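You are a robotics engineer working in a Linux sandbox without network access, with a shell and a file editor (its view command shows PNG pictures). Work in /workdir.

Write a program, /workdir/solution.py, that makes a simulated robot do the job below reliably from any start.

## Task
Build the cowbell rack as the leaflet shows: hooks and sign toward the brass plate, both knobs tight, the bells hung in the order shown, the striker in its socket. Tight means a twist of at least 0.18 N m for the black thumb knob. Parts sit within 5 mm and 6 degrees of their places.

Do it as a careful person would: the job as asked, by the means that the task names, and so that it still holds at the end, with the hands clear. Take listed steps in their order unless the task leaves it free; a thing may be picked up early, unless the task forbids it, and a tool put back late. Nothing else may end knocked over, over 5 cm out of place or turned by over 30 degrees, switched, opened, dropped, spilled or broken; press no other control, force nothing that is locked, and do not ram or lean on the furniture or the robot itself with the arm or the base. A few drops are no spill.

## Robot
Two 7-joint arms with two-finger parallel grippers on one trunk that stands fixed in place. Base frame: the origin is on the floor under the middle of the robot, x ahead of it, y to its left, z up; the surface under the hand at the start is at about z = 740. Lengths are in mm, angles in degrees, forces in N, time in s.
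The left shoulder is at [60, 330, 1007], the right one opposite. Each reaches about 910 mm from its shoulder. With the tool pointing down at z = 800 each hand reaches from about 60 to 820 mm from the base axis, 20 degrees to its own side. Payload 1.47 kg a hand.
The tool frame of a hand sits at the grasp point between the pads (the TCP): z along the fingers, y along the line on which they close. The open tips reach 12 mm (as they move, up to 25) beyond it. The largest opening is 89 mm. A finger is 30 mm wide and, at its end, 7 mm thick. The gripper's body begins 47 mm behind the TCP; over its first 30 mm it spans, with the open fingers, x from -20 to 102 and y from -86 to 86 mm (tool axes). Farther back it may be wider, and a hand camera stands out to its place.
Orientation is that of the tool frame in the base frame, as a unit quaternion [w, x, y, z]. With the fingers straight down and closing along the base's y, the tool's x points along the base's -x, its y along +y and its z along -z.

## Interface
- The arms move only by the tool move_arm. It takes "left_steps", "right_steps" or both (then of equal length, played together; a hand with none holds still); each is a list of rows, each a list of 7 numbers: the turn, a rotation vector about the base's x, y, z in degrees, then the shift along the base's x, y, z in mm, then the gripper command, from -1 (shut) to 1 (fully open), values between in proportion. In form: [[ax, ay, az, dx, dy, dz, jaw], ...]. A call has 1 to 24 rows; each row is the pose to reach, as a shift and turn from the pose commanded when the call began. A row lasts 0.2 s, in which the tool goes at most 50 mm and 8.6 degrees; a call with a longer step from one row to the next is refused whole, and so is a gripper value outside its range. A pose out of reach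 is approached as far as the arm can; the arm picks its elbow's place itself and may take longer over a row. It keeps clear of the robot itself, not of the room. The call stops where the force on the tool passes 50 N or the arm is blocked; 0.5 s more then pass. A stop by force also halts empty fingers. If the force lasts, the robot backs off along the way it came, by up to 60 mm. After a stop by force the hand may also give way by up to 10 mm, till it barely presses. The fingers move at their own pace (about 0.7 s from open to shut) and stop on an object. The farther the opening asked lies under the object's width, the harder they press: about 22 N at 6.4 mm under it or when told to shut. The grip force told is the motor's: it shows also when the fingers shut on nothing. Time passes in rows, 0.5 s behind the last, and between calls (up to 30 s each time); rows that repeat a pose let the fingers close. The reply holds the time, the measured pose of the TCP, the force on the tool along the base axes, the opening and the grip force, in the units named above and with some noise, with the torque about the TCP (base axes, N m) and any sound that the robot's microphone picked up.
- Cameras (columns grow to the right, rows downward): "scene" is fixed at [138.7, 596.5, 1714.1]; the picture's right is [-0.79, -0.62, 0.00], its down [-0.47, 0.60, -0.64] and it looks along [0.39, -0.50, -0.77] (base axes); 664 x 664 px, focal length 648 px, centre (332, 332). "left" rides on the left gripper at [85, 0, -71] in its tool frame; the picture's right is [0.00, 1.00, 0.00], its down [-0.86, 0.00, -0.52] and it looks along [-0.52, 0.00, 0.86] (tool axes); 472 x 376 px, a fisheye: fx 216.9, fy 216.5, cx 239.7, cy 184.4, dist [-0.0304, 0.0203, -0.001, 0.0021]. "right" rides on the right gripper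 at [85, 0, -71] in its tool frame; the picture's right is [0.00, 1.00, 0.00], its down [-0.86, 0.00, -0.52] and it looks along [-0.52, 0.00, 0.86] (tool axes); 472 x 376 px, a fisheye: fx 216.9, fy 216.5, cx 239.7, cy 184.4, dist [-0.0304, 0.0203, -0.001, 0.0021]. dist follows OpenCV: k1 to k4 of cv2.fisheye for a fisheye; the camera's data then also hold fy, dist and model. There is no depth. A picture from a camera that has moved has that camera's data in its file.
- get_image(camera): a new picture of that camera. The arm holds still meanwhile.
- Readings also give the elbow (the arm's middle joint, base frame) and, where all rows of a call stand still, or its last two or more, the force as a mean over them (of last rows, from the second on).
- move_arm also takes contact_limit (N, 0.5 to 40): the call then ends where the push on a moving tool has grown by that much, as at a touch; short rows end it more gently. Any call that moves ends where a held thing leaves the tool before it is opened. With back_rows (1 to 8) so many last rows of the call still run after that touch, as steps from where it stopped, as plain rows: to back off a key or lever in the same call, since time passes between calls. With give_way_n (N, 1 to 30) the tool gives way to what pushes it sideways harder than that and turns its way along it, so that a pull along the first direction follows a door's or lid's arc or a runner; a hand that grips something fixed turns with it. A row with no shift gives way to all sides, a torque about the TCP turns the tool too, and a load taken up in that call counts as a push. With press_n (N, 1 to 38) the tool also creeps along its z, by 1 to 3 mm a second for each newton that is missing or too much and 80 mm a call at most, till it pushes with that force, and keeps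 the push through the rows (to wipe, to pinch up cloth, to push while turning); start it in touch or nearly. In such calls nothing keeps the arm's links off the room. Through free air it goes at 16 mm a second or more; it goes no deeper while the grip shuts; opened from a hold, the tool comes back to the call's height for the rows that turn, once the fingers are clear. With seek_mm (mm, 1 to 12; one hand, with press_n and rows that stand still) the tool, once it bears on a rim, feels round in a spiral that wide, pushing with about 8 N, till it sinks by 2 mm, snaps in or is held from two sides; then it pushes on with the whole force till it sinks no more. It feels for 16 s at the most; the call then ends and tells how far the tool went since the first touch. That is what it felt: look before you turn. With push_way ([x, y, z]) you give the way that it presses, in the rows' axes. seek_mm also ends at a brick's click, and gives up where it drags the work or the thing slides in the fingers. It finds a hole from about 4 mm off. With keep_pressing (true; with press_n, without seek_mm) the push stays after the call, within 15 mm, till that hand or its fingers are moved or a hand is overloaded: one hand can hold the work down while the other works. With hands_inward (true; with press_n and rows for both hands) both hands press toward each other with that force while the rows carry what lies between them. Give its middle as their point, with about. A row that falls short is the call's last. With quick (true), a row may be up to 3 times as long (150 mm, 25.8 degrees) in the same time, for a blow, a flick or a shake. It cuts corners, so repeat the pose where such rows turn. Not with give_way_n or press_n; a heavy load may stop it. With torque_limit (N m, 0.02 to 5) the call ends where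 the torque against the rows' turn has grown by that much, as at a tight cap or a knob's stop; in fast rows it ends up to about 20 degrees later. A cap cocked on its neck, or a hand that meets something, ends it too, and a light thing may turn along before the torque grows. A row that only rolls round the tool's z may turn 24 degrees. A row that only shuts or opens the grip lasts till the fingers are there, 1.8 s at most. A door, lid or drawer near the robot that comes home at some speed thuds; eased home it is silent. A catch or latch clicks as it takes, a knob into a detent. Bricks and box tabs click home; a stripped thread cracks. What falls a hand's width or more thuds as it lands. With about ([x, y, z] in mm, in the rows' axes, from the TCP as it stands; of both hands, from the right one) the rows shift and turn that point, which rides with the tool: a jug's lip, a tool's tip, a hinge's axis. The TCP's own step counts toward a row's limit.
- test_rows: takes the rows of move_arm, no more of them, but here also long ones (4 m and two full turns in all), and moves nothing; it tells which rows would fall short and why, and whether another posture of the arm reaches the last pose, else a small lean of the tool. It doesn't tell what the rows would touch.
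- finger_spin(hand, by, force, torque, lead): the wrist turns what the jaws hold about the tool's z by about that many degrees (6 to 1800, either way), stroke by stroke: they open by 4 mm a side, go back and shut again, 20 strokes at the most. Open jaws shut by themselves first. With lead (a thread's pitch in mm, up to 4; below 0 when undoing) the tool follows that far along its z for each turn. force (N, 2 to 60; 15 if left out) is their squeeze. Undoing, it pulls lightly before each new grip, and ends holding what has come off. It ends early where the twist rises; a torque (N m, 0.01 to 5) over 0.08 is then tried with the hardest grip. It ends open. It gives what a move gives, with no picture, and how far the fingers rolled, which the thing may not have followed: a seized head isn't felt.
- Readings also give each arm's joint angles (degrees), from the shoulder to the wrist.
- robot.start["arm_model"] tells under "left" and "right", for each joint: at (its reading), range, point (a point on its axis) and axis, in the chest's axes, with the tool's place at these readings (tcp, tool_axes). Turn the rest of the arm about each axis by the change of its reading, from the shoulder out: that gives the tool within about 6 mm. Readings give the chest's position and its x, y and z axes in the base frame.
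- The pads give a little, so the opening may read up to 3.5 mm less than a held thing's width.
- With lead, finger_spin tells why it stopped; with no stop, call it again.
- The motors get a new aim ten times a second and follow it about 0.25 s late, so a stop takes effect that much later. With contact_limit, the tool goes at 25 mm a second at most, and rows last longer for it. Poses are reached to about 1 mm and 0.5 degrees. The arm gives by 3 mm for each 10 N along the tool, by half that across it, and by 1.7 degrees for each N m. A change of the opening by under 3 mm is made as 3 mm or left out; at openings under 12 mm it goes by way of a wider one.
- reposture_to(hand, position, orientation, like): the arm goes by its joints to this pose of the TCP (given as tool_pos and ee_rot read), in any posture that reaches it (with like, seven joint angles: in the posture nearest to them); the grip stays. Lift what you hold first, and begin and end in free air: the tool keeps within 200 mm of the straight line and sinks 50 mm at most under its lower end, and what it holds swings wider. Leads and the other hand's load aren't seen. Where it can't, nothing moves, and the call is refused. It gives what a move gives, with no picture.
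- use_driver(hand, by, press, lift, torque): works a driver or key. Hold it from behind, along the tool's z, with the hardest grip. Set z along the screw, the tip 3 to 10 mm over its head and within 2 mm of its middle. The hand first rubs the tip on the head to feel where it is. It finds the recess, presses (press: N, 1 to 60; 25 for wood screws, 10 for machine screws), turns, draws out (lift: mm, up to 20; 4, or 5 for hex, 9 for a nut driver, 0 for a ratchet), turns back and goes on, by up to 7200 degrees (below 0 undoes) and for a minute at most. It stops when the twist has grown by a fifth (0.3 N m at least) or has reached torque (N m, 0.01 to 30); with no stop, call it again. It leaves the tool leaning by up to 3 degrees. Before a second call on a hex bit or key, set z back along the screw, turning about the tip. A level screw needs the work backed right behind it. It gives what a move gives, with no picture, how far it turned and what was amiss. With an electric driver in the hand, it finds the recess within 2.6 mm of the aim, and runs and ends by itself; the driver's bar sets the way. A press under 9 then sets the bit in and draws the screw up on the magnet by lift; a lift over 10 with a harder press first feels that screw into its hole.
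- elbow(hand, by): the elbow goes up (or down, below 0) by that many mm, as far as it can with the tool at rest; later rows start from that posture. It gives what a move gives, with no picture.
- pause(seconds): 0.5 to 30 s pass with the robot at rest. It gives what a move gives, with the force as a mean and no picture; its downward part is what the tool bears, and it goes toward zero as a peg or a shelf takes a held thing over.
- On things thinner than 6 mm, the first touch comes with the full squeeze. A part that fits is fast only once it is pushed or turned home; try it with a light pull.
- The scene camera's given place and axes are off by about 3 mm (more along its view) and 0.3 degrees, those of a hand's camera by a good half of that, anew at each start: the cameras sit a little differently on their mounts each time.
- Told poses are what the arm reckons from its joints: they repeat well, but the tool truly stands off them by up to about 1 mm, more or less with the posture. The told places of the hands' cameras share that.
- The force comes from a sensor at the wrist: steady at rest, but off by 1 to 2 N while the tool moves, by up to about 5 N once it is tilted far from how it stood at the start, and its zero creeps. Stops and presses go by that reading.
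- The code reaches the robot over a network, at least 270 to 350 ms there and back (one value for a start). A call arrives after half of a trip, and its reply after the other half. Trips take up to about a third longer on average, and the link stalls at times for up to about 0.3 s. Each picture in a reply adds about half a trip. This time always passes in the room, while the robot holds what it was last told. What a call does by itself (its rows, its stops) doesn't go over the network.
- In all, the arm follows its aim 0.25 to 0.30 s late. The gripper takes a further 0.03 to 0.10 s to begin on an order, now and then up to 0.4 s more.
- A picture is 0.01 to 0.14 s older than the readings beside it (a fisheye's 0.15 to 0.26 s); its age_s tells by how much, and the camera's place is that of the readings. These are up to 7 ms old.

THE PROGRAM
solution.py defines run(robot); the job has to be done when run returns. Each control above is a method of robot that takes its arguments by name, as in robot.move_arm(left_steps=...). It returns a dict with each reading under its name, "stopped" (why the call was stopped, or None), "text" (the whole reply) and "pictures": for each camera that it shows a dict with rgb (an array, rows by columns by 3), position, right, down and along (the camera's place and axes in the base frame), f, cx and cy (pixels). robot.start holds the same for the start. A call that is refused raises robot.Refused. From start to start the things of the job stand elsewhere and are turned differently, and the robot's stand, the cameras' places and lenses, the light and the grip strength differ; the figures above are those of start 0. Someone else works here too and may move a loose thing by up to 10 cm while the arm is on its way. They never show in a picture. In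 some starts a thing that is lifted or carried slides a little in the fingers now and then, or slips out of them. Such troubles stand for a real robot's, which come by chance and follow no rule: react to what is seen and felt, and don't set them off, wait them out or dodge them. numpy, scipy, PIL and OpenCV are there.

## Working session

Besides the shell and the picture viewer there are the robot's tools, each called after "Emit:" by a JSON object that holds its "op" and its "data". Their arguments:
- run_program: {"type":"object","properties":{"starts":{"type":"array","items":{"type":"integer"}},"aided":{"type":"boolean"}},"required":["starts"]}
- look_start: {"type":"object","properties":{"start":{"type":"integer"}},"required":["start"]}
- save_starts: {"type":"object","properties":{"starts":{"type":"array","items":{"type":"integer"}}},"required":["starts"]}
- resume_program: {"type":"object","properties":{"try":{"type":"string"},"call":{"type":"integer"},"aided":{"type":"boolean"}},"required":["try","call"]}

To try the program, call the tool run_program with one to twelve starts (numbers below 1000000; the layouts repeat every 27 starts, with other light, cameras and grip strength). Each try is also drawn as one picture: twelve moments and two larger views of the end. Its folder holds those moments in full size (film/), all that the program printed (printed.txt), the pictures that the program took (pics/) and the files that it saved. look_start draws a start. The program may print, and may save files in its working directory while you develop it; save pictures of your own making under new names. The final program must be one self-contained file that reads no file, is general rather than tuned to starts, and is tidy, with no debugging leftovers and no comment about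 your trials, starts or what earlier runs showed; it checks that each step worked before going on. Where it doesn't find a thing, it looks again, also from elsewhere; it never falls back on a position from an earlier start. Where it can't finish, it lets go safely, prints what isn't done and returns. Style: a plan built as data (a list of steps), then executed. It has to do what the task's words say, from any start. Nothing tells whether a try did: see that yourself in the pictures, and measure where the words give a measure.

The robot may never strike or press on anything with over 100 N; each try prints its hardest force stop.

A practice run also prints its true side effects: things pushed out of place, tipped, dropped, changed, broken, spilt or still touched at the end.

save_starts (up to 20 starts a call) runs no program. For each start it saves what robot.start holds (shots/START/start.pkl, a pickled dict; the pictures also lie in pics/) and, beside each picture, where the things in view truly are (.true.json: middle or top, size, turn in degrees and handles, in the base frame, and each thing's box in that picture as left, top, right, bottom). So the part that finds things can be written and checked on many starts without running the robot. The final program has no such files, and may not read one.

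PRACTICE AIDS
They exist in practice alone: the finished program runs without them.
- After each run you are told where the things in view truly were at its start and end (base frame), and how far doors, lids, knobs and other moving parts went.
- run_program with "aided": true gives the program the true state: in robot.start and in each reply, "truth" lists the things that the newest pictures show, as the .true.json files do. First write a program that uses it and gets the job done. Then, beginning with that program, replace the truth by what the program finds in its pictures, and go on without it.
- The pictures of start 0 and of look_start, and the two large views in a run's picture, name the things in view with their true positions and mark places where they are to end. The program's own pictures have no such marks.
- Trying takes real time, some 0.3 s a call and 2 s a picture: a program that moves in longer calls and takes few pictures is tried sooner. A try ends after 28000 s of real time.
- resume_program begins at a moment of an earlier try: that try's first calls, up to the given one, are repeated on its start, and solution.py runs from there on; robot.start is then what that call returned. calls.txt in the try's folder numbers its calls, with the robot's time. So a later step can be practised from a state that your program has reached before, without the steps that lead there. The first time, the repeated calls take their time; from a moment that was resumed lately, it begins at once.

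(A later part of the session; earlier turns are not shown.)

```bash
cd /workdir && cat src/00_head.py src/10_geometry.py src/20_shapes.py src/30_robot.py
```

```text
"""Builds the cowbell rack.

Every part has a solid model. The hand cameras find the parts by colour and measure them by their edges; a planner
picks the hand, the grasp and the way; PLAN, near the end of the file, lists the steps. Lengths are in mm, angles
in degrees, and a pose is a 4 x 4 matrix.
"""
from contextlib import suppress
from dataclasses import dataclass, replace
from functools import cached_property, lru_cache
from itertools import product

import cv2
import numpy as np
from scipy.sparse.csgraph import dijkstra
from scipy.spatial import ConvexHull
from scipy.spatial.transform import Rotation

TABLE = 740.0
UP = np.array([0.0, 0.0, 1.0])
HANDS = ('left', 'right')
SIDE = {'left': 1, 'right': -1}


class Trouble(Exception):
    """A step went wrong; it may work when tried again."""
# ---------------------------------------------------------------------------------------------------- geometry

def turn(vector):
    """Rotation matrix of a rotation vector, or of many."""
    return Rotation.from_rotvec(np.array(vector, float), degrees=True).as_matrix()


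def turn_of(matrix):
    """Rotation vector of a rotation matrix or a pose, or of many."""
    return Rotation.from_matrix(matrix[..., :3, :3]).as_rotvec(degrees=True)


def pose(at=(0, 0, 0), axes=np.eye(3)):
    at = np.asarray(at, float)
    result = np.zeros(np.broadcast_shapes(at.shape[:-1], axes.shape[:-2]) + (4, 4))
    result[..., :3, :3], result[..., :3, 3], result[..., 3, 3] = axes, at, 1
    return result


def standing(x, y, z, yaw=0.0):
    return pose((x, y, z), turn((0, 0, yaw)))


def inverse(frame):
    return np.linalg.inv(frame)


def carry(frame, points):
    """Points given in a frame, in the frame's parent."""
    return np.asarray(points, float) @ frame[:3, :3].T + frame[:3, 3]


def shifted(frame, by):
    return pose(frame[..., :3, 3] + by, frame[..., :3, :3])


def length(vectors, axis=-1):
    return np.linalg.norm(vectors, axis=axis)


def unit(vectors):
    return np.asarray(vectors, float) / np.maximum(length(vectors), 1e-9)[..., None]


def dot(a, b):
    return np.sum(a * b, -1)


def angle_between(a, b):
    return np.degrees(np.arctan2(length(np.cross(a, b)), dot(a, b)))


def swing(a, b):
    """The least rotation that takes one direction to another, as a rotation vector."""
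    return unit(np.cross(a, b)) * angle_between(a, b)[..., None]


def bearing(vectors):
    return np.degrees(np.arctan2(vectors[..., 1], vectors[..., 0]))


def wrap(angle):
    return (angle + 180) % 360 - 180


def gap(a, b):
    """Distance and angle between two poses."""
    return length(a[:3, 3] - b[:3, 3]), length(turn_of(a[:3, :3] @ b[:3, :3].T))


def between(a, b, share):
    return pose(a[:3, 3] + share * (b - a)[:3, 3], turn(share * turn_of(b[:3, :3] @ a[:3, :3].T)) @ a[:3, :3])


def inside(bounds, points):
    """How far the points lie inside a rectangle, given by its least and its greatest x and y."""
    return np.minimum(points[..., :2] - bounds[0], bounds[1] - points[..., :2]).min(-1)
# ---------------------------------------------------------------------------------------------------- solid models

def ring(half_x, half_y, z, at=(0, 0), bevel=0.0):
    """A level rectangle, with cut corners if bevelled."""
    a, b = half_x, half_y
    corners = [(a, b - bevel), (a - bevel, b), (bevel - a, b), (-a, b - bevel)] if bevel else [(a, b), (-a, b)]
    corners += [(-x, -y) for x, y in corners]
    return np.array([(at[0] + x, at[1] + y, z) for x, y in corners], float)


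def circle(centre, radius, axis=UP, sides=16):
    axis = unit(axis)
    across = unit(np.cross((0, 1, 0) if abs(axis[2]) > 0.9 else UP, axis))
    angles = np.arange(sides)[:, None] * 2 * np.pi / sides
    return centre + radius * (np.cos(angles) * across + np.sin(angles) * np.cross(axis, across))


def box(colour, half_x, half_y, low, high, at=(0, 0)):
    return colour, ring(half_x, half_y, low, at), ring(half_x, half_y, high, at)


def rod(colour, a, b, radius, end_radius=None, sides=16):
    axis = np.subtract(b, a)
    return colour, circle(a, radius, axis, sides), circle(b, end_radius or radius, axis, sides)


def spindle(colour, *profile):
    """Solids turned about z, from (z, radius) pairs."""
    return [rod(colour, (0, 0, low), (0, 0, high), a, b, 20) for (low, a), (high, b) in zip(profile, profile[1:])]


class Shape:
    """Convex solids, each a colour and two rings that it is spanned between, and outlines drawn on their tops.

    The first solid is the main one; its middle is the core.
    """

    def __init__(self, solids, marks=(), front=None):
        self.solids, self.marks, self.front = solids, marks, front
        self.corners = np.vstack([np.vstack(rings) for _, *rings in solids])
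        self.middle = (self.corners.min(0) + self.corners.max(0)) / 2
        self.radius = length(self.corners - self.middle).max()
        self.core = np.vstack(solids[0][1:]).mean(0)
        self.faces = []
        for _, low, high in solids:
            next_low, next_high = np.roll(low, -1, 0), np.roll(high, -1, 0)
            normals = unit(np.vstack([np.cross(next_high - low, high - next_low),
                                      np.cross(low, next_low).sum(0), np.cross(high, next_high).sum(0)]))
            spots = np.vstack([(low + next_high) / 2, low[0], high[0]])
            normals *= np.sign(dot(normals, spots - (low + high).mean(0) / 2))[:, None]
            self.faces.append(np.c_[normals, dot(normals, spots)])
        self.planes = np.vstack(self.faces)
        self.first_plane = np.cumsum([0] + [len(faces) for faces in self.faces[:-1]])

    def distance(self, points):
        """About how far the points lie outside."""
        heights = points @ self.planes[:, :3].T - self.planes[:, 3]
        return np.maximum.reduceat(heights, self.first_plane, 1).min(1)

    def hides(self, eye, points, margin=0.0):
        """Which points the shape, grown by the margin, hides from the eye; all in its own frame."""
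        rays, hidden = points - eye, np.zeros(len(points), bool)
        nearest = np.clip(rays @ (self.middle - eye) / dot(rays, rays), 0, 1)[:, None] * rays + eye
        close = length(nearest - self.middle) < self.radius + 2 * abs(margin)
        rate = rays[close] @ self.planes[:, :3].T
        crossing = (self.planes[:, 3] + margin - self.planes[:, :3] @ eye) / np.where(rate == 0, 1e-12, rate)
        enter = np.maximum.reduceat(np.where(rate < 0, crossing, 0), self.first_plane, 1)
        leave = np.minimum.reduceat(np.where(rate >= 0, crossing, 1), self.first_plane, 1)
        hidden[close] = np.any(np.maximum(enter, 0) < np.minimum(leave, 1), 1)
        return hidden

    @cached_property
    def parts(self):
        """For each of its colours, the shape of the solids that show it."""
        return {colour: Shape([solid for solid in self.solids if colour in (solid[0], self.front)])
                for colour in {self.front, *(solid[0] for solid in self.solids)} - {None}}

    @cached_property
    def boxes(self):
        """The frames and half sizes of boxes round the solids."""
        frames, halves = [], []
        for (_, *rings), faces in zip(self.solids, self.faces):
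            z = faces[-1, :3]
            y = unit(np.cross(z, (1, 0, 0) if abs(z[0]) < 0.9 else UP))
            axes = np.c_[np.cross(y, z), y, z]
            corners = np.vstack(rings) @ axes
            frames.append(pose(axes @ (corners.max(0) + corners.min(0)) / 2, axes))
            halves.append(np.ptp(corners, axis=0) / 2)
        return np.array(frames), np.array(halves)

    @cached_property
    def edges(self):
        """Points along the edges: place, step to the next, the normals on both sides, and if it is a crease."""
        joined = {}
        for (_, low, high), faces in zip(self.solids, self.faces):
            normals = faces[:, :3]
            for i in range(len(low)):
                for a, b, other in ((low[i - 1], low[i], -2), (high[i - 1], high[i], -1), (low[i], high[i], i)):
                    key = tuple(np.round(a + b, 2))
                    joined[key] = a, b, normals[:-2][i - 1], joined[key][2] if key in joined else normals[other]
        lines = list(joined.values())
        creased = [a @ b < 0.68 for _, _, a, b in lines]
        for outline in self.marks:
            lines += [(a, b, UP, UP) for a, b in zip(outline, np.roll(outline, -1, 0))]
            creased += [True] * len(outline)
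        start, end, first, second = (np.array(column) for column in zip(*lines))
        counts = np.ceil(length(end - start) / np.clip(self.radius / 30, 2, 5)).astype(int)
        line = np.repeat(np.arange(len(lines)), counts)
        steps = ((end - start) / counts[:, None])[line]
        places = start[line] + steps * np.concatenate([np.arange(n) + 0.5 for n in counts])[:, None]
        return places, steps, first[line], second[line], np.array(creased)[line]

    @cached_property
    def skin(self):
        """Points spread over the surface, in no order: place, normal and the colour's layer."""
        random, samples = np.random.default_rng(0), []
        hulls = [ConvexHull(np.vstack(rings)) for _, *rings in self.solids]
        for (colour, *_), hull in zip(self.solids, hulls):
            a, b, c = triangles = hull.points[hull.simplices.T]
            areas = length(np.cross(b - a, c - a))
            count = int(10 + (200 + 2 * self.radius) * hull.area / sum(other.area for other in hulls)) if colour else 0
            chosen = np.searchsorted(np.cumsum(areas) / areas.sum(), (np.arange(count) + 0.5) / count)
            places = np.einsum('nk,knj->nj', random.dirichlet((2, 2, 2), count), triangles[:, chosen])
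            for place, normal in zip(places, hull.equations[chosen, :3]):
                samples.append((place, normal, self.front if self.front and normal[1] < -0.9 else colour))
        places, normals, colours = (np.array(column) for column in zip(*samples))
        outer = random.permutation(np.flatnonzero(self.distance(places + 0.3 * normals) > 0))
        return places[outer], normals[outer], np.array([LAYER[colour] for colour in colours[outer]])


@dataclass(eq=False)
class Pinch:
    """A place where a part can be held: its middle, the axis that the jaws close on, and the width there.

    The jaws come in wider than that by `play`.
    """
    centre: tuple
    axis: int
    width: float
    cost: float = 0.0
    taper: float = 0.0
    play: float = 18.0

    @property
    def opening(self):
        return round(self.width + self.play)

    def holds(self, width):
        """Whether shut jaws that stand this wide have the part."""
        return -5 - self.taper < width - self.width < 3


@dataclass(eq=False)
class Kind:
    """A kind of thing that looks the same `folds` times round its z.

    It stands upright or lies on a side named in `downs`. In the poses `doubles` it has the same outline too.
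    """
    shape: Shape
    folds: int = 1
    downs: tuple = ()
    pinches: tuple = ()
    doubles: tuple = ()

    @cached_property
    def twins(self):
        return pose(axes=turn(np.outer(np.arange(self.folds), UP) * 360 / self.folds))

    @cached_property
    def rests(self):
        """Its poses on a level surface at z = 0, with its core over the origin; upright first."""
        rests = []
        for down in ((0, 0, -1), *self.downs):
            axes = turn((180, 0, 0) if down[2] == 1 else swing(unit(down), -UP))
            x, y, _ = axes @ self.shape.core
            rests.append(pose((-x, -y, -(self.shape.corners @ axes[2]).min()), axes))
        return rests

    def twin_near(self, frame, other):
        """Of the poses that look like this one, the one that is turned most like the other."""
        if self.folds == ROUND:
            return pose(frame[:3, 3], turn(swing(other[:3, 2], frame[:3, 2])) @ other[:3, :3])
        twins = frame @ self.twins
        return twins[np.argmax(np.einsum('nij,ij->n', twins[:, :3, :3], other[:3, :3]))]


PLATE, SOCKET_TOP, POST_HEIGHT, BEAM_HEIGHT, SLOT_TOP = 20.0, 50.0, 150.0, 18.0, 27.0
PLATE_BOUNDS = np.array([(-195, -62), (195, 62)])
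POST_X, POST_Y = 168.0, 22.3
STRIKER_AT = (173.1, -43.8)
HOOKS_X, HOOK_TIP_Y, HOOK_Z = (-111.0, -37.0, 37.0, 111.0), -54.5, 9.0
ROUND = 24


def base_kind():
    sockets = [(x, POST_Y) for x in (-POST_X, POST_X)]
    solids = [box('slate', 195, 62, 0, 19.2), box('yellow', 45, 8, 19.2, 20.4, (0, -52)),
              rod('black', (*STRIKER_AT, 19.2), (*STRIKER_AT, 48), 11)]
    solids += [box('black', 15.3, 15.3, 19.2, SOCKET_TOP, at) for at in sockets]
    return Kind(Shape(solids, [ring(13.1, 13.1, SOCKET_TOP, at) for at in sockets] + [circle((*STRIKER_AT, 48), 8.2)]))


def beam_kind():
    solids = [box('wood', 190, 14, 0, BEAM_HEIGHT), box('wood', 76.1, 12, BEAM_HEIGHT, SLOT_TOP)]
    for x in HOOKS_X:
        solids += [rod('yellow', (x, -14, HOOK_Z), (x, -23.2, HOOK_Z), 5, sides=10),
                   rod('yellow', (x, -23.2, HOOK_Z), (x, HOOK_TIP_Y, HOOK_Z), 2.5, sides=10),
                   rod('yellow', (x, HOOK_TIP_Y, HOOK_Z), (x, HOOK_TIP_Y, 16), 2.5, sides=10)]
    marks = [ring(71.2, 7.5, SLOT_TOP)] + [circle((x, 0, BEAM_HEIGHT), 3.7, sides=10) for x in (-POST_X, POST_X)]
    return Kind(Shape(solids, marks), 1, ((0, 1, 0), (0, 0, 1)), (Pinch((0, 0, 10), 1, 28),))


def bell_kind(colour, mouth, shoulder, top):
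    """A cowbell, from the half sizes of its mouth and its shoulder and the height of its loop."""
    body = top - 27.5
    solids = [(colour, ring(*mouth, 0, bevel=5.1), ring(*shoulder, body, bevel=4.1))]
    for side in (-1, 1):
        roof = [np.array([(x, -5, z), (x, 5, z), (x, 5, z - 2.2), (x, -5, z - 2.2)])
                for x, z in ((side * 13.3, top - 7.8), (0, top))]
        solids += [box(colour, 1.1, 5, body, top - 8.8, (side * 12.2, 0)), (colour, *roof)]
    slopes = np.subtract(mouth, shoulder) / body
    pinches = [Pinch((0, 0, top - 15), 0, 26.6)]
    pinches += [Pinch((0, 0, body - 16), axis, 2 * mouth[axis], 80, 2 * slopes[axis] * body) for axis in (0, 1)]
    return Kind(Shape(solids), 2, ((0, 1, slopes[1]), (1, 0, slopes[0])), pinches)


def leaflet_kind():
    slope = pose((0, -96, 8), turn((-30, 0, 0)))
    board = ('paper', *(carry(slope, ring(210, 1.5, z, (0, 1.5))) for z in (0, 297)))
    return Kind(Shape([board, box('paper', 210, 96, 0, 3)]))


POST = Kind(Shape([box('wood', 11, 11, 0, POST_HEIGHT), rod(None, (0, 0, POST_HEIGHT), (0, 0, 177), 3, sides=10)]),
            4, ((1, 0, 0),), (Pinch((0, 0, 128), 1, 22), Pinch((0, 0, 95), 1, 22, 20)))
KNOB = Kind(Shape(spindle('black', (0, 14), (16, 14), (22, 7.8))), ROUND, ((1, 0, 0), (0, 0, 1)),
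            (Pinch((0, 0, 9), 1, 28), Pinch((0, 0, 11), 2, 22, 90), *(Pinch((0, 0, z), 1, 28, 90) for z in (6, 14.5))))
KINDS = {
    'leaflet': leaflet_kind(),
    'base': base_kind(),
    'holder': Kind(Shape([box('wood', 90, 30, 0, 12), rod('wood', (0, 0, 12), (0, 0, 38), 10),
                          *(box('wood', 16.8, 16.8, 12, 38, (x, 0)) for x in (-60, 60))]), 2),
    'beam': beam_kind(),
    'first post': POST,
    'second post': POST,
    'striker': Kind(Shape([rod('wood', (0, 0, 0), (0, 0, 86), 6, sides=12),
                           *spindle('red', (86, 7), (87.5, 10.5), (91, 12), (101, 12), (104.5, 10.5), (106, 7))]),
                    ROUND, ((1, 0, -0.066),), (Pinch((0, 0, 96), 1, 24), Pinch((0, 0, 62), 1, 12, 40))),
    'sign': Kind(Shape([box('wood', 70, 6, 0, 50)], front='white'), 1, ((1, 0, 0), (-1, 0, 0), (0, 1, 0), (0, -1, 0)),
                 (Pinch((0, 0, 34), 1, 12), *(Pinch((x, 0, 34), 1, 12, 30) for x in (-30, 30)),
                  *(Pinch((x, 0, 25), 2, 50, 40) for x in (-30, 30))), (pose(50 * UP, turn((0, 180, 0))),)),
    'red bell': bell_kind('red', (31, 21.2), (22.6, 14), 83),
    'yellow bell': bell_kind('yellow', (27.7, 19), (20.2, 12.5), 76.6),
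    'green bell': bell_kind('green', (24.3, 16.5), (17.6, 10.8), 70.8),
    'white bell': bell_kind('white', (21.5, 14.7), (16, 9.8), 65.7),
    'first knob': KNOB,
    'second knob': KNOB,
}
# ---------------------------------------------------------------------------------------------------- robot model

UPPER_ARM, FOREARM, FOREARM_BEND, WRIST_BACK, WRIST_OFFSET = 297.7, 351.2, 12.75, 247.0, 76.0
STRETCH, MOST_ROLL, MOST_LEAN, FULL_OPENING = 636.0, 150.0, 61.0, 88.9
CAMERA = pose((85, 0, -70.5), np.array([[0, -0.856, -0.517], [1, 0, 0], [0, -0.517, 0.856]]))


def shoulder(hand):
    return np.array([60.0, 330.0 * SIDE[hand], 1007.0])


def fingertip(opening):
    """How far the fingers reach beyond the TCP."""
    return 25 - 13 * (opening / FULL_OPENING) ** 2


def tool_axes(yaw, lean=(0, 0, 0)):
    """The fingers down and the camera's side toward the yaw, then leaned by a level rotation vector."""
    return turn(lean) @ turn(np.multiply.outer(yaw, UP)) @ np.diag([1.0, -1.0, -1.0])


def stance_of(hand, tool):
    """A pose of the tool as x, y, z, yaw and lean; the yaw counts on from where the wrist is untwisted."""
    lean = swing(-UP, tool[:3, 2])
    wound = bearing(tool[:3, 3] - shoulder(hand)) + Postures(hand, tool[None]).roll[0]
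    return np.r_[tool[:3, 3], wound + wrap(bearing(turn(-lean) @ tool[:3, 0]) - wound), lean[:2]]


def tools_at(stances):
    return pose(stances[..., :3], tool_axes(stances[..., 3], stances[..., [4, 5, 5]] * (1, 1, 0)))


def backed(tools, by):
    """Poses of the tool, drawn back along the fingers."""
    return shifted(tools, -tools[..., :3, 2] * np.asarray(by)[..., None])


@lru_cache(maxsize=None)
def gripper(opening, shut=None):
    """The hand's shape in the tool's frame; with `shut`, all that its fingers sweep in closing to that width."""
    inner, outer, tip = (shut or opening) / 2, opening / 2, fingertip(shut or opening)
    spans = [((-24, 28), (-52, 52), (-78, -45)), ((-39, 39), (-52, 52), (-180, -78)),
             ((-59, -39), (-18, 18), (-124, -76)), ((70, 110), (-17, 17), (-102, -60)), ((39, 70), (-8, 8), (-128, -92))]
    for side in (-1, 1):
        spans += [((-15.5, 15.5), (side * inner, side * (outer + 12)), (tip - 40, tip)),
                  ((-15, 15), (side * inner, side * (outer + 30)), (tip - 54, tip - 40)),
                  ((-15, 15), (side * inner, side * min(87, outer + 52)), (-82, tip - 54))]
    return Shape([box('black', np.ptp(x) / 2, np.ptp(y) / 2, *z, (np.mean(x), np.mean(y))) for x, y, z in spans])


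@lru_cache(maxsize=None)
def fingers(opening):
    """The fingers' shape as their own camera sees them."""
    solids, inner, tip = [], opening / 2, fingertip(opening)
    for side in (-1, 1):
        solids += [box('black', 15, 5.5, tip - 42, tip, (0, side * (inner + 5))),
                   ('black', ring(15, 11, tip - 34, (0, side * (inner + 11))),
                    ring(16, 32, tip - 64, (0, side * (inner + 28))))]
    return Shape(solids)


class Postures:
    """How an arm stands, with its elbow up, at many poses of its tool."""

    def __init__(self, hand, tools):
        self.tools, x, z = tools, tools[:, :3, 0], tools[:, :3, 2]
        back = tools[:, :3, 3] - WRIST_BACK * z - shoulder(hand)
        forearm = unit(unit(back * (1, 1, 0)) - 0.2 * UP)
        for _ in range(4):
            self.outward = unit(forearm - dot(forearm, z)[:, None] * z)
            wrist = back - WRIST_OFFSET * self.outward
            span, level = length(wrist), unit(wrist * (1, 1, 0))
            bend = np.arccos(np.clip((span ** 2 + FOREARM ** 2 - UPPER_ARM ** 2) / (2 * span * FOREARM), -1, 1))
            slope = (np.arcsin(wrist[:, 2] / span) - bend)[:, None]
            forearm = level * np.cos(slope - np.radians(FOREARM_BEND)) + UP * np.sin(slope - np.radians(FOREARM_BEND))
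        self.wrist, self.along = wrist + shoulder(hand), level * np.cos(slope) + UP * np.sin(slope)
        self.roll = np.degrees(np.arctan2(dot(np.cross(x, self.outward), z), dot(x, self.outward)))
        self.span, self.lean, self.pitch = span, angle_between(z, -UP), angle_between(forearm, z)
        self.nearness = length(wrist[:, :2])

    def slack(self):
        """How far each posture is inside the arm's limits, in mm or degrees; below zero outside."""
        return np.min([STRETCH - self.span, self.nearness - 130, self.tools[:, 0, 3] - 240,
                       MOST_ROLL - abs(self.roll), self.pitch - 14, MOST_LEAN - self.lean], 0)

    def strain(self):
        """What the postures cost: an upright tool and an arm that is neither stretched nor twisted are best."""
        return (self.lean + 0.015 * self.lean ** 2 + 0.1 * abs(self.roll)
                + 0.7 * (self.span - 590).clip(0) + 4 * (30 - self.pitch).clip(0))

    def boxes(self, shape, held=None):
        """The boxes of the wrist, the forearm, the hand's shape and a held thing's boxes, in the base frame."""
        z, across = self.tools[:, :3, 2], unit(np.cross(UP, self.along))
        wrist = pose(self.wrist + 38 * self.outward + 12 * z,
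                     np.stack([self.outward, np.cross(z, self.outward), z], -1))
        forearm = pose(self.wrist - self.along * 160, np.stack([self.along, across, np.cross(self.along, across)], -1))
        frames, halves = (np.concatenate(both) for both in zip(shape.boxes, held)) if held else shape.boxes
        return (np.concatenate([wrist[:, None], forearm[:, None], self.tools[:, None] @ frames], 1),
                np.vstack([(80, 62, 56), (200, 70, 50), halves]))


def clearance(moving, fixed, enough=25.0):
    """For each of many sets of boxes, about how far it is from the fixed boxes; `enough` at most."""
    (frames, halves), (others, other_halves) = moving, fixed
    if len(frames) > 300:
        return np.concatenate([clearance((part, halves), fixed, enough) for part in np.array_split(frames, 2)])
    centres = frames[:, :, :3, 3].reshape(-1, 3)
    reach = np.tile(length(halves), len(frames)) + enough
    result = np.full(len(frames), float(enough))
    pairs = [np.flatnonzero(np.all(abs((centres - other[:3, 3]) @ other[:3, :3]) - half < reach[:, None], 1))
             for other, half in zip(others, other_halves)]
    i, j = np.concatenate(pairs), np.repeat(np.arange(len(others)), [len(p) for p in pairs])
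    a, b, first, second = halves[i % len(halves)], other_halves[j], frames.reshape(-1, 4, 4)[i, :3], others[j, :3]
    axes = first[:, :, :3].transpose(0, 2, 1) @ second[:, :, :3]
    apart = np.einsum('nij,ni->nj', first[:, :, :3], second[:, :, 3] - first[:, :, 3])
    spread = abs(axes)
    room = np.maximum((abs(apart) - a - np.einsum('nij,nj->ni', spread, b)).max(1),
                      (abs(np.einsum('nij,ni->nj', axes, apart)) - b - np.einsum('nij,ni->nj', spread, a)).max(1))
    i, a, b, axes, apart, spread, room = (values[room < enough] for values in (i, a, b, axes, apart, spread, room))
    p, q = [1, 2, 0], [2, 0, 1]
    crossed = (abs(apart[:, q, None] * axes[:, p] - apart[:, p, None] * axes[:, q])
               - a[:, p, None] * spread[:, q] - a[:, q, None] * spread[:, p]
               - b[:, None, p] * spread[:, :, q] - b[:, None, q] * spread[:, :, p])
    sines = np.sqrt(np.maximum(1 - axes ** 2, 1e-9))
    crossed = np.where(sines > 0.05, crossed / sines, -np.inf).max((1, 2), initial=-np.inf)
    np.minimum.at(result, i // len(halves), np.maximum(room, crossed))
    return result


def boxes_of(placed):
    """The boxes of several (shape, pose) pairs."""
    return (np.concatenate([frame @ shape.boxes[0] for shape, frame in placed]),
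            np.concatenate([shape.boxes[1] for shape, _ in placed]))
```

```bash
cd /workdir && cat src/40_vision.py src/45_search.py
```

```text
# ---------------------------------------------------------------------------------------------------- vision

# Colours against the table's: the means and spreads of log(red / green), log(blue / green) and log(brightness).
COLOURS = {
    'table': [((0, 0, 0), (0.05, 0.045, 0.14)), ((0.04, -0.05, -0.25), (0.06, 0.06, 0.3))],
    'slate': [((0.15, 0.21, -0.13), (0.05, 0.05, 0.13)), ((0.17, 0.17, -0.3), (0.09, 0.08, 0.33))],
    'black': [((0.09, 0.1, -1.4), (0.12, 0.12, 0.45)), ((0.14, 0.1, -0.75), (0.1, 0.09, 0.22))],
    'white': [((0.13, 0.11, 0.5), (0.06, 0.055, 0.17)), ((0.23, 0.03, 0.27), (0.055, 0.06, 0.2))],
    'wood': [((0.56, -0.6, -0.66), (0.09, 0.17, 0.38)), ((0.45, -0.36, -0.2), (0.07, 0.09, 0.27)),
             ((0.36, -0.16, 0.12), (0.06, 0.09, 0.36))],
    'yellow': [((0.5, -2, -0.6), (0.1, 0.4, 0.25)), ((0.4, -0.95, -0.05), (0.08, 0.35, 0.27)),
               ((0.3, -0.36, 0.4), (0.07, 0.14, 0.2))],
    'red': [((2, -0.3, -1.3), (0.35, 0.25, 0.3)), ((1.1, 0, -0.45), (0.35, 0.16, 0.4))],
    'green': [((-1.35, -0.54, -1.1), (0.42, 0.16, 0.33)), ((-0.5, -0.22, -0.3), (0.22, 0.14, 0.4))],
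}
LAYER = {colour: layer for layer, colour in enumerate([*COLOURS, 'paper'])}
ALIKE = np.float32([[1 if seen == sought or (seen, sought) == ('white', 'paper')
                     else 0.95 if sought == 'paper' and seen != 'table'
                     else 0.6 * ({seen, sought} in ({'slate', 'black'}, {'wood', 'yellow'}))
                     for sought in LAYER] for seen in COLOURS])
CONTRAST = np.array([[0.33, 0.34, 0.33], [0.8, -0.8, 0], [0.35, 0.35, -0.7]], np.float32)

# How far a fit may shift (mm) and turn (degrees) a thing, along and about the axes of its anchor.
RESTING = (5, 5, 0.03, 0.03, 0.03, 5)
LEVEL = (2, 2, 0.03, 0.03, 0.03, 0.6)
SEATED = (1, 1, 1, 1, 1, 2)
LOOSE = (5, 5, 5, 8, 8, 8)
PINCHED = {name: (0.6, 0.15, 3, 0.25, 0.5, 0.25) for name in KINDS}
PINCHED.update(beam=(0.6, 0.15, 3, 0.25, 2, 0.25), striker=(0.3, 0.3, 3, 2, 2, 0.25))
SWUNG = (4, 0.15, 4, 0.25, 6, 0.25)
VIEW_SLACK = (0.6, 0.6, 0.6, 0.1, 0.1, 0.1)


def twist(values):
    return pose(values[..., :3], turn(values[..., 3:6]))


@dataclass(eq=False)
class Guess:
    """Where a thing is thought to be, and how far off that may be; the anchor is level at its middle if not given.

    The riders are things that move with it, as (name, pose in its frame).
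    """
    name: str
    frame: np.ndarray
    freedom: tuple = RESTING
    anchor: np.ndarray = None
    riders: tuple = ()

    def __post_init__(self):
        self.shape = KINDS[self.name].shape
        if self.anchor is None:
            self.anchor = pose(carry(self.frame, self.shape.middle))

    def moved(self, values):
        return self.anchor @ twist(values) @ inverse(self.anchor) @ self.frame

    def placed(self, frame):
        """The poses of the thing and its riders, if it is at this one."""
        return {self.name: frame, **{name: frame @ seat for name, seat in self.riders}}


class Mount:
    """How a camera truly sits against its told place, and how well that is known."""

    def __init__(self):
        self.error, self.table_colour = np.zeros(6), np.array([-0.25, -0.15, 4.8])
        self.forget()

    def forget(self):
        self.information = np.diag(1 / np.array([2, 2, 2, 0.25, 0.25, 0.25]) ** 2)


class View:
    """A hand camera's picture. `screens` are the robot's own parts in it, as (shape, pose, margin)."""

    def __init__(self, picture, mount, screens):
        self.lens, self.mount, self.screens, self.slack = picture, mount, screens, np.zeros(6)
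        left, _, right = np.linalg.svd(np.array([picture[key] for key in ('right', 'down', 'along')], float).T)
        self.told = pose(picture['position'], left @ right)
        rgb = np.asarray(picture['rgb'], np.float32)
        self.image = cv2.GaussianBlur(rgb @ CONTRAST.T, (0, 0), 0.6)
        rows, columns = np.indices(rgb.shape[:2])
        x, y = (columns + 0.5 - picture['cx']) / picture['f'], (rows + 0.5 - picture['cy']) / picture['fy']
        angles = np.interp(np.hypot(x, y), self.spread(np.linspace(0, 1.5, 80)), np.linspace(0, 1.5, 80))
        self.rays = np.dstack([unit(np.dstack([x, y])) * np.sin(angles)[..., None], np.cos(angles)])[1::3, 1::3]
        self.valid = (np.hypot(x, y) < 1.05) & (rows > 2) & (y < 0.555)
        self.clear = self.valid & ~self.covered(screens)
        self.colours = self.classify(np.log(cv2.GaussianBlur(rgb, (0, 0), 0.8) + 10))

    @property
    def frame(self):
        """The camera's pose, with the slack that the latest fit has found."""
        return self.told @ twist(self.mount.error + self.slack)

    def spread(self, angles):
        return angles * np.polyval([*self.lens['dist'][::-1], 1], angles ** 2)

    def project(self, points, frame):
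        local = (points - frame[:3, 3]) @ frame[:3, :3]
        aside = np.maximum(np.hypot(local[..., 0], local[..., 1]), 1e-9)
        scale = self.spread(np.minimum(np.arctan2(aside, local[..., 2]), 1.5)) / aside
        focus, centre = (self.lens['f'], self.lens['fy']), (self.lens['cx'] - 0.5, self.lens['cy'] - 0.5)
        return local[..., :2] * scale[..., None] * focus + centre

    @staticmethod
    def pick(image, pixels, *layers):
        """The image's values at the pixels."""
        column, row = np.moveaxis(np.rint(pixels).astype(int), -1, 0)
        return image[(row.clip(0, image.shape[0] - 1), column.clip(0, image.shape[1] - 1), *layers)]

    def covered(self, screens):
        """Which pixels show one of the shapes."""
        frame = self.frame
        return self.enlarged(hidden(frame[:3, 3], carry(frame, 3000 * self.rays.reshape(-1, 3)), screens))

    def enlarged(self, values):
        """Values for the rays, which go through every third pixel, as values for all pixels."""
        image = values.reshape(self.rays.shape[:2]).repeat(3, 0).repeat(3, 1)
        return np.pad(image, (0, 2), 'edge')[:self.valid.shape[0], :self.valid.shape[1]]

    def table_spots(self):
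        """Where the rays meet the table's plane."""
        rays, eye = self.rays @ self.frame[:3, :3].T, self.frame[:3, 3]
        return eye + rays * (eye[2] - TABLE) / np.maximum(-rays[..., 2:], 1e-3)

    def classify(self, logs):
        """At each pixel, how likely each colour is."""
        tones = np.dstack([logs[..., 0] - logs[..., 1], logs[..., 2] - logs[..., 1], logs.mean(2)])
        spots, samples = self.table_spots(), tones[1::3, 1::3]
        bare = (self.clear[1::3, 1::3] & (abs(spots[..., 0] - 700) < 400) & (abs(spots[..., 1]) < 700)
                & np.all(abs(samples - self.mount.table_colour) < (0.2, 0.3, 1.2), 2) & (samples[..., 0] < -0.08))
        if bare.sum() > 400:
            self.mount.table_colour = np.median(samples[bare], 0)
        tones = (tones - self.mount.table_colour).astype(np.float32)
        likely = np.dstack([sum(np.exp(-0.5 * np.sum(((tones - mean) / spread) ** 2, 2)) / np.prod(spread)
                                for mean, spread in np.float32(blobs)) for blobs in COLOURS.values()])
        return np.float16(likely @ ALIKE / (likely.sum(2, keepdims=True) + 0.3))

    def evidence(self, things, table):
        """At each pixel, how much speaks for or against a thing of each colour, besides the known things.

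        A last layer tells how much the pixel has a say.
        """
        colours, unexplained = np.float32(self.colours), np.ones(self.clear.shape, np.float32)
        for colour, layer in LAYER.items():
            parts = [(KINDS[name].shape.parts.get(colour), frame, 20 if colour == 'paper' else 3)
                     for name, frame in things.items()]
            unexplained -= colours[..., layer] * self.covered([part for part in parts if part[0]])
        telling = self.enlarged(np.where(inside(table, self.table_spots()) > 0, 1, 0.25))
        gains = colours * np.float32(1 + telling[..., None]) - 1 - colours[..., [LAYER['table']]]
        return np.float16(np.dstack([gains, np.ones(self.clear.shape)]) * (unexplained.clip(0) * self.clear)[..., None])

    def shows(self, points, frame, screens):
        """The pixels of the points, and which of them can be seen."""
        pixels = self.project(points, frame)
        seen = self.pick(self.valid, pixels)
        seen[seen] = ~hidden(frame[:3, 3], points[seen], [*self.screens, *screens])
        return pixels, seen

    def edges(self, shape, place, frame, screens, reach):
        """A shape's edge points that show, and the picture's edges near them.

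        Gives the points, how a point's shift moves it across its edge in the picture, the offsets and strengths
        of the picture's edges, and each point's weight. The unit is a pixel, or more for a thing that is close.
        """
        points, steps, first, second, creased = shape.edges
        rays = carry(inverse(place), frame[:3, 3]) - points
        first, second = dot(rays, first) > 0, dot(rays, second) > 0
        index = np.flatnonzero((first != second) | (creased & first & second))
        pixels, seen = self.shows(carry(place, points[index]), frame, [(shape, place, -0.15), *screens])
        points, steps, pixels = carry(place, points[index[seen]]), steps[index[seen]], pixels[seen]
        if len(points) < 8:
            return None
        slopes = np.stack([self.project(points + 0.1 * axis, frame) - pixels for axis in np.eye(3)], 2) * 10
        zoom = np.clip(self.lens['f'] / length(points - frame[:3, 3]) / 1.5, 1, 2)[:, None]
        slopes /= zoom[..., None]
        along = np.einsum('nij,nj->ni', slopes, steps @ place[:3, :3].T)
        across = unit(along)[:, ::-1] * (1, -1)
        offsets = np.arange(-reach - 1.5, reach + 1.6, 0.5)
        lines = pixels[:, None] + offsets[:, None] * (zoom * across)[:, None]
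        profile = sum(cv2.remap(self.image, np.float32(lines + side * unit(along)[:, None]), None, cv2.INTER_CUBIC,
                                borderMode=cv2.BORDER_REPLICATE) for side in (-1.3, 0, 1.3)) / 3
        change = length(profile[:, 4:] - profile[:, :-4])
        before, here, after = change[:, :-2], change[:, 1:-1], change[:, 2:]
        peak = (here > before) & (here >= after)
        offsets = offsets[3:-3] + peak * 0.25 * (before - after) / np.minimum(before - 2 * here + after, -1e-6)
        contrast = (here / np.sqrt(np.maximum(profile[:, 3:-3, 0] + 30, 20)) / 1.6) ** 3
        strength = peak * contrast / (contrast + 1)
        best = np.argsort(-strength, 1)[:, :4]
        return (points, np.einsum('ni,nij->nj', across, slopes), np.take_along_axis(offsets, best, 1),
                np.take_along_axis(strength, best, 1), np.minimum(length(along) / 3, 1.5))


def hidden(eye, points, screens):
    result = np.zeros(len(points), bool)
    for shape, frame, margin in screens:
        back = inverse(frame)
        result |= shape.hides(carry(back, eye), carry(back, points), margin)
    return result


def screens_of(things):
    return [(KINDS[name].shape, frame, -0.1) for name, frame in things.items()]


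def without(things, *names):
    return {name: frame for name, frame in things.items() if name not in names}


def fit(views, guesses, things, calibrate=False, reach=6):
    """The poses at which the guessed things' edges best meet those in the views; the other things may hide them."""
    mounts = list(dict.fromkeys(view.mount for view in views))
    first_mount = 6 * len(guesses)
    first_view = first_mount + 6 * len(mounts)
    freedom = np.concatenate([guess.freedom for guess in guesses] + [np.full(6 * len(mounts), 1e-3)]
                             + [VIEW_SLACK] * len(views))
    prior, values = np.diag(1 / freedom ** 2), np.zeros(len(freedom))
    slots = {mount: first_mount + 6 * i + np.arange(6) for i, mount in enumerate(mounts)}
    for mount in mounts if calibrate else ():
        prior[np.ix_(slots[mount], slots[mount])] = mount.information

    def rates(points, slopes, frame):
        local = slopes @ frame[:3, :3]
        return np.c_[local, np.radians(np.cross(carry(inverse(frame), points), local))]

    for span, wide, narrow in ((reach, reach / 2, 1.8), (4, 1.5, 1), (3, 1, 0.7), (2, 0.6, 0.5))[2 * (reach < 4):]:
        placed = [(i, *thing) for i, guess in enumerate(guesses)
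                  for thing in guess.placed(guess.moved(values[6 * i:])).items()]
        now, blocks = {**things, **{name: place for _, name, place in placed}}, []
        for (v, view), (i, name, place) in product(enumerate(views), placed):
            own = first_view + 6 * v + np.arange(6)
            frame = view.told @ twist(view.mount.error + values[slots[view.mount]] + values[own])
            found = view.edges(KINDS[name].shape, place, frame, screens_of(without(now, name)), span)
            if found:
                points, slopes, *rest = found
                camera = -rates(points, slopes, frame)
                blocks.append((np.r_[6 * i + np.arange(6), slots[view.mount], own],
                               np.c_[rates(points, slopes, guesses[i].anchor), camera, camera], *rest))
        step = np.zeros(len(values))
        for scatter in np.linspace(wide, narrow, 5):
            information, pull = prior.copy(), -prior @ values
            for columns, rate, offsets, strength, weight in blocks:
                belief = strength * np.exp(-0.5 * ((offsets - (rate @ step[columns])[:, None]) / scatter) ** 2)
                belief *= weight[:, None] / (belief.sum(1, keepdims=True) + 0.25) / (4 * scatter ** 2)
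                information[np.ix_(columns, columns)] += (rate.T * belief.sum(1)) @ rate
                pull[columns] += rate.T @ dot(belief, offsets)
            step = np.linalg.solve(information, pull)
        values += step
    for view, slack in zip(views, values[first_view:].reshape(-1, 6)):
        view.slack = slack
    for mount in mounts if calibrate else ():
        mount.error = mount.error + values[slots[mount]]
        mount.information = np.linalg.inv(np.linalg.inv(information)[np.ix_(slots[mount], slots[mount])])
    return [guess.moved(values[6 * i:]) for i, guess in enumerate(guesses)]
SURE, LIKELY = 0.59, 0.45
RANDOM = np.vstack([np.zeros(6), np.random.default_rng(0).normal(size=(1500, 6))])


def edges_met(views, name, frame, things):
    """How much edge the views show of a thing at this pose, and how much they should."""
    total = np.zeros(2)
    for view in views:
        found = view.edges(KINDS[name].shape, frame, view.frame, screens_of(without(things, name)), 2)
        if found:
            offsets, strength, weight = found[2:]
            total += weight @ (strength * np.exp(-offsets ** 2)).max(1), weight.sum()
    return total


def agreement(views, name, frame, things):
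    """How well the views bear out a thing at this pose, from 0 to 1."""
    shape, screens = KINDS[name].shape, screens_of(without(things, name))
    places, normals, layers = shape.skin
    colour, edge, shown = np.zeros(2), edges_met(views, name, frame, things), 0.0
    for view in views:
        eye = view.frame
        facing = dot(unit(carry(inverse(frame), eye[:3, 3]) - places), normals).clip(0)
        pixels, seen = view.shows(carry(frame, places), eye, [(shape, frame, -0.15), *screens])
        nearness = min(1.0, 300 / length(eye[:3, 3] - carry(frame, shape.middle))) ** 2
        colour += nearness * np.array([facing * seen @ view.pick(view.colours, pixels, layers), facing @ seen])
        shown += nearness * (facing @ seen) / facing.sum()
    return np.sqrt(colour[0] / (colour[1] + 2) * edge[0] / (edge[1] + 2)) * min(shown / 0.1, 1)


def ranked(views, evidence, shape, frames, count=None):
    """Poses of a shape, those first that the colours in the views speak for most at so many of its points."""
    places, normals, layers = (values[:count] for values in shape.skin)
    scores, says = np.zeros(len(frames)), np.full(len(frames), 0.6 * len(places))
    for batch in np.array_split(np.arange(len(frames)), len(frames) * len(places) // 50000 + 1):
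        axes = frames[batch, :3, :3].transpose(0, 2, 1)
        points, outward = places @ axes + frames[batch, None, :3, 3], normals @ axes
        for view, gains in zip(views, evidence):
            facing = 0.2 + np.einsum('npi,npi->np', unit(view.frame[:3, 3] - points), outward).clip(0)
            pixels = view.project(points, view.frame)
            scores[batch] += dot(facing, view.pick(gains, pixels, layers))
            says[batch] += dot(facing, view.pick(gains, pixels, -1))
    return frames[np.argsort(-scores / says)]


def likeliest(views, evidence, shape, frames):
    """Of many poses of a shape, the three best that are not alike."""
    for count, keep in ((12, len(frames) // 20 + 1000), (60, 300), (None, 100)):
        frames = ranked(views, evidence, shape, frames, count)[:keep]
    chosen, corners = [], np.c_[shape.corners, np.ones(len(shape.corners))]
    while len(frames) and len(chosen) < 3:
        chosen.append(frames[0])
        frames = frames[length((frames - frames[0]) @ corners.T, 1).max(1) > 8 + shape.radius / 10]
    return chosen


def best_fit(views, guesses, things, reach=5):
    """Of several guesses at one thing, the fitted pose that agrees best with the views, and how well it does."""
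    found = []
    for guess in guesses:
        frame = fit(views, [guess], things, reach=reach + (reach > 3) * guess.shape.radius // 40)[0]
        found.append((frame, agreement(views, guess.name, frame, {**things, **guess.placed(frame)})))
    return best_of(*found)


def best_of(*found):
    return max(found, key=lambda option: option[1])


def track(views, guess, things, table):
    """Measures a thing that is at or near its guessed pose; only clear evidence moves it far from there."""
    others = without(things, *guess.placed(guess.frame))
    still, drawn = best_fit(views, [guess], others, 3), best_fit(views, [guess], others)
    frame, score = drawn if drawn[1] > still[1] + 0.03 else still
    if score < SURE + 0.15:
        near = guess.moved(RANDOM * [2 * free * (free > 1) for free in guess.freedom])
        frames = likeliest(views, [view.evidence(others, table) for view in views], guess.shape, near)
        moved = best_fit(views, [replace(guess, frame=frame) for frame in frames], others)
        frame, score = moved if moved[1] > max(score + 0.08, SURE - 0.05) else (frame, score)
    return KINDS[guess.name].twin_near(frame, guess.frame), score


def track_held(views, guess, things, table):
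    """Measures a thing in the fingers: it may have slid down, along its anchor's z, or more seldom swung."""
    others = without(things, guess.name)
    slides = [replace(guess, frame=shifted(guess.frame, by * guess.anchor[:3, 2])) for by in (-4, 4, 8)]
    still, slid = best_fit(views, [guess], others, 3), best_fit(views, slides, others, 3)
    best = slid if slid[1] > still[1] + 0.03 else still
    if best[1] < SURE + 0.11:
        swung = track(views, replace(guess, freedom=SWUNG), things, table)
        before, after = (edges_met(views, guess.name, frame, others)[0] for frame, _ in (best, swung))
        best = swung if swung[1] > best[1] + 0.1 and after > 1.1 * before else best
    return best


def sunk(name, frame, things):
    """The share of a thing at this pose that would be inside the others."""
    places, normals, _ = KINDS[name].shape.skin
    points = carry(frame, places - 2 * normals)
    return sum(np.mean(KINDS[other].shape.distance(carry(inverse(at), points)) < -1) for other, at in things.items())


def resting_guesses(views, evidence, name, rest, cells, spacing):
    """The likeliest poses of a thing that rests on one side over one of the cells."""
    kind, shape = KINDS[name], KINDS[name].shape
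    yaws = np.arange(0, 360 / kind.folds if rest is kind.rests[0] else 360, 115 * spacing / shape.radius)
    if name == 'leaflet':
        yaws = yaws[abs(yaws - 270) < 45]
    else:
        points = cells + carry(rest, shape.core)
        picked = [view.pick(gains, view.project(points, view.frame)) for view, gains in zip(views, evidence)]
        gains = sum(values[:, np.unique(shape.skin[2])].max(1) for values in picked) / (1 + sum(picked)[:, -1])
        cells = cells[np.argsort(-gains)[:np.clip(np.sum(gains > 0.1), 20, 900)]]
    frames = likeliest(views, evidence, shape, pose(cells[:, None], turn(np.outer(yaws, UP))).reshape(-1, 4, 4) @ rest)
    if name != 'leaflet':
        core = pose(carry(frames[0], shape.core))
        frames.append(core @ standing(0, 0, 0, 180) @ inverse(core) @ frames[0])
    guesses = [Guess(name, frame) for frame in frames]
    for spread in (1, 0.5):
        nudges = RANDOM[:80] * spread * spacing * np.array([1, 1, 0, 0, 0, 60 / shape.radius])
        guesses = [Guess(name, ranked(views, evidence, shape, guess.moved(nudges))[0]) for guess in guesses]
    return guesses


def leaning_guesses(views, evidence, name, frame):
    """The likeliest poses of a thing that leans on something, somewhere near this pose."""
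    shape = KINDS[name].shape
    for spread in (3, 2, 1, 0.5):
        near = Guess(name, frame).moved(RANDOM * LOOSE * spread)
        lowest = (near[:, 2] @ np.c_[shape.corners, np.ones(len(shape.corners))].T).min(1)
        frames = likeliest(views, evidence, shape, shifted(near, (TABLE - lowest).clip(0)[:, None] * UP))
        frame = frames[0]
    return [Guess(name, frame, LOOSE) for frame in frames]


def search(views, name, others, table, care):
    """Looks for a thing all over the table and the base, on one side after another, and then in other places.

    Without care, the first clear find will do; with a care of 2, it also looks for the thing leaning.
    """
    kind, evidence, best, tried = KINDS[name], [view.evidence(others, table) for view in views], (None, -1.0), []
    spacing = np.clip(kind.shape.radius / 16, 4, 7 if kind.pinches else 12)
    cells = grid(table, spacing)
    if 'base' in others:
        cells[:, 2] += PLATE * (inside(PLATE_BOUNDS, carry(inverse(others['base']), cells)) > 0)
    if 'leaflet' in others:
        cells = cells[inside(((-215, -100), (215, 300)), carry(inverse(others['leaflet']), cells)) < 0]
    for _ in range(3):
        for rest in kind.rests:
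            guesses = resting_guesses(views, evidence, name, rest, cells, spacing)
            guesses = [guess for guess in guesses if sunk(name, guess.frame, others) < 0.2] or guesses[:1]
            frame, score = found = best_fit(views, guesses, others)
            frame, score = best_of(found, best_fit(views, [Guess(name, frame)], others))
            score *= np.clip(1.5 - 5 * sunk(name, frame, others), 0.1, 1)
            best = (frame, score) if score > best[1] + 0.02 else best
            tried.append(frame)
            if score > SURE + 0.1 and not care:
                return best
        if best[1] > SURE + 0.04:
            return best
        for frame in tried:
            cells = cells[length((cells - carry(frame, kind.shape.core))[:, :2]) > 30 + kind.shape.radius / 3]
    for frame in tried[:len(kind.rests)] if care > 1 and kind.pinches else ():
        frame, score = best_fit(views, leaning_guesses(views, evidence, name, frame), others)
        best = (frame, score) if score > best[1] + 0.06 and sunk(name, frame, others) < 0.1 else best
    return best


def grid(bounds, spacing):
    """Points in a rectangle at the table's height."""
    x, y = np.meshgrid(*(np.arange(low, high, spacing) for low, high in np.transpose(bounds)))
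    return np.c_[x.ravel(), y.ravel(), np.full(x.size, TABLE)]


def table_bounds(views):
    """The least and the greatest x and y at which the views show the table."""
    cells = grid(((240, -900), (1200, 900)), 5)
    found, sought = np.zeros((2, len(cells)))
    for view in views:
        pixels = view.project(cells, view.frame)
        seen = view.pick(view.clear, pixels) & (length(cells - view.frame[:3, 3]) < 750)
        found, sought = found + seen * view.pick(view.colours, pixels, LAYER['table']), sought + seen
    bare = cells[found > 0.6 * sought, :2]
    if len(bare) < 5000:
        raise Trouble('the table is not in sight')
    return np.percentile(bare, (0.5, 99.5), 0) + [[-3], [3]]
```

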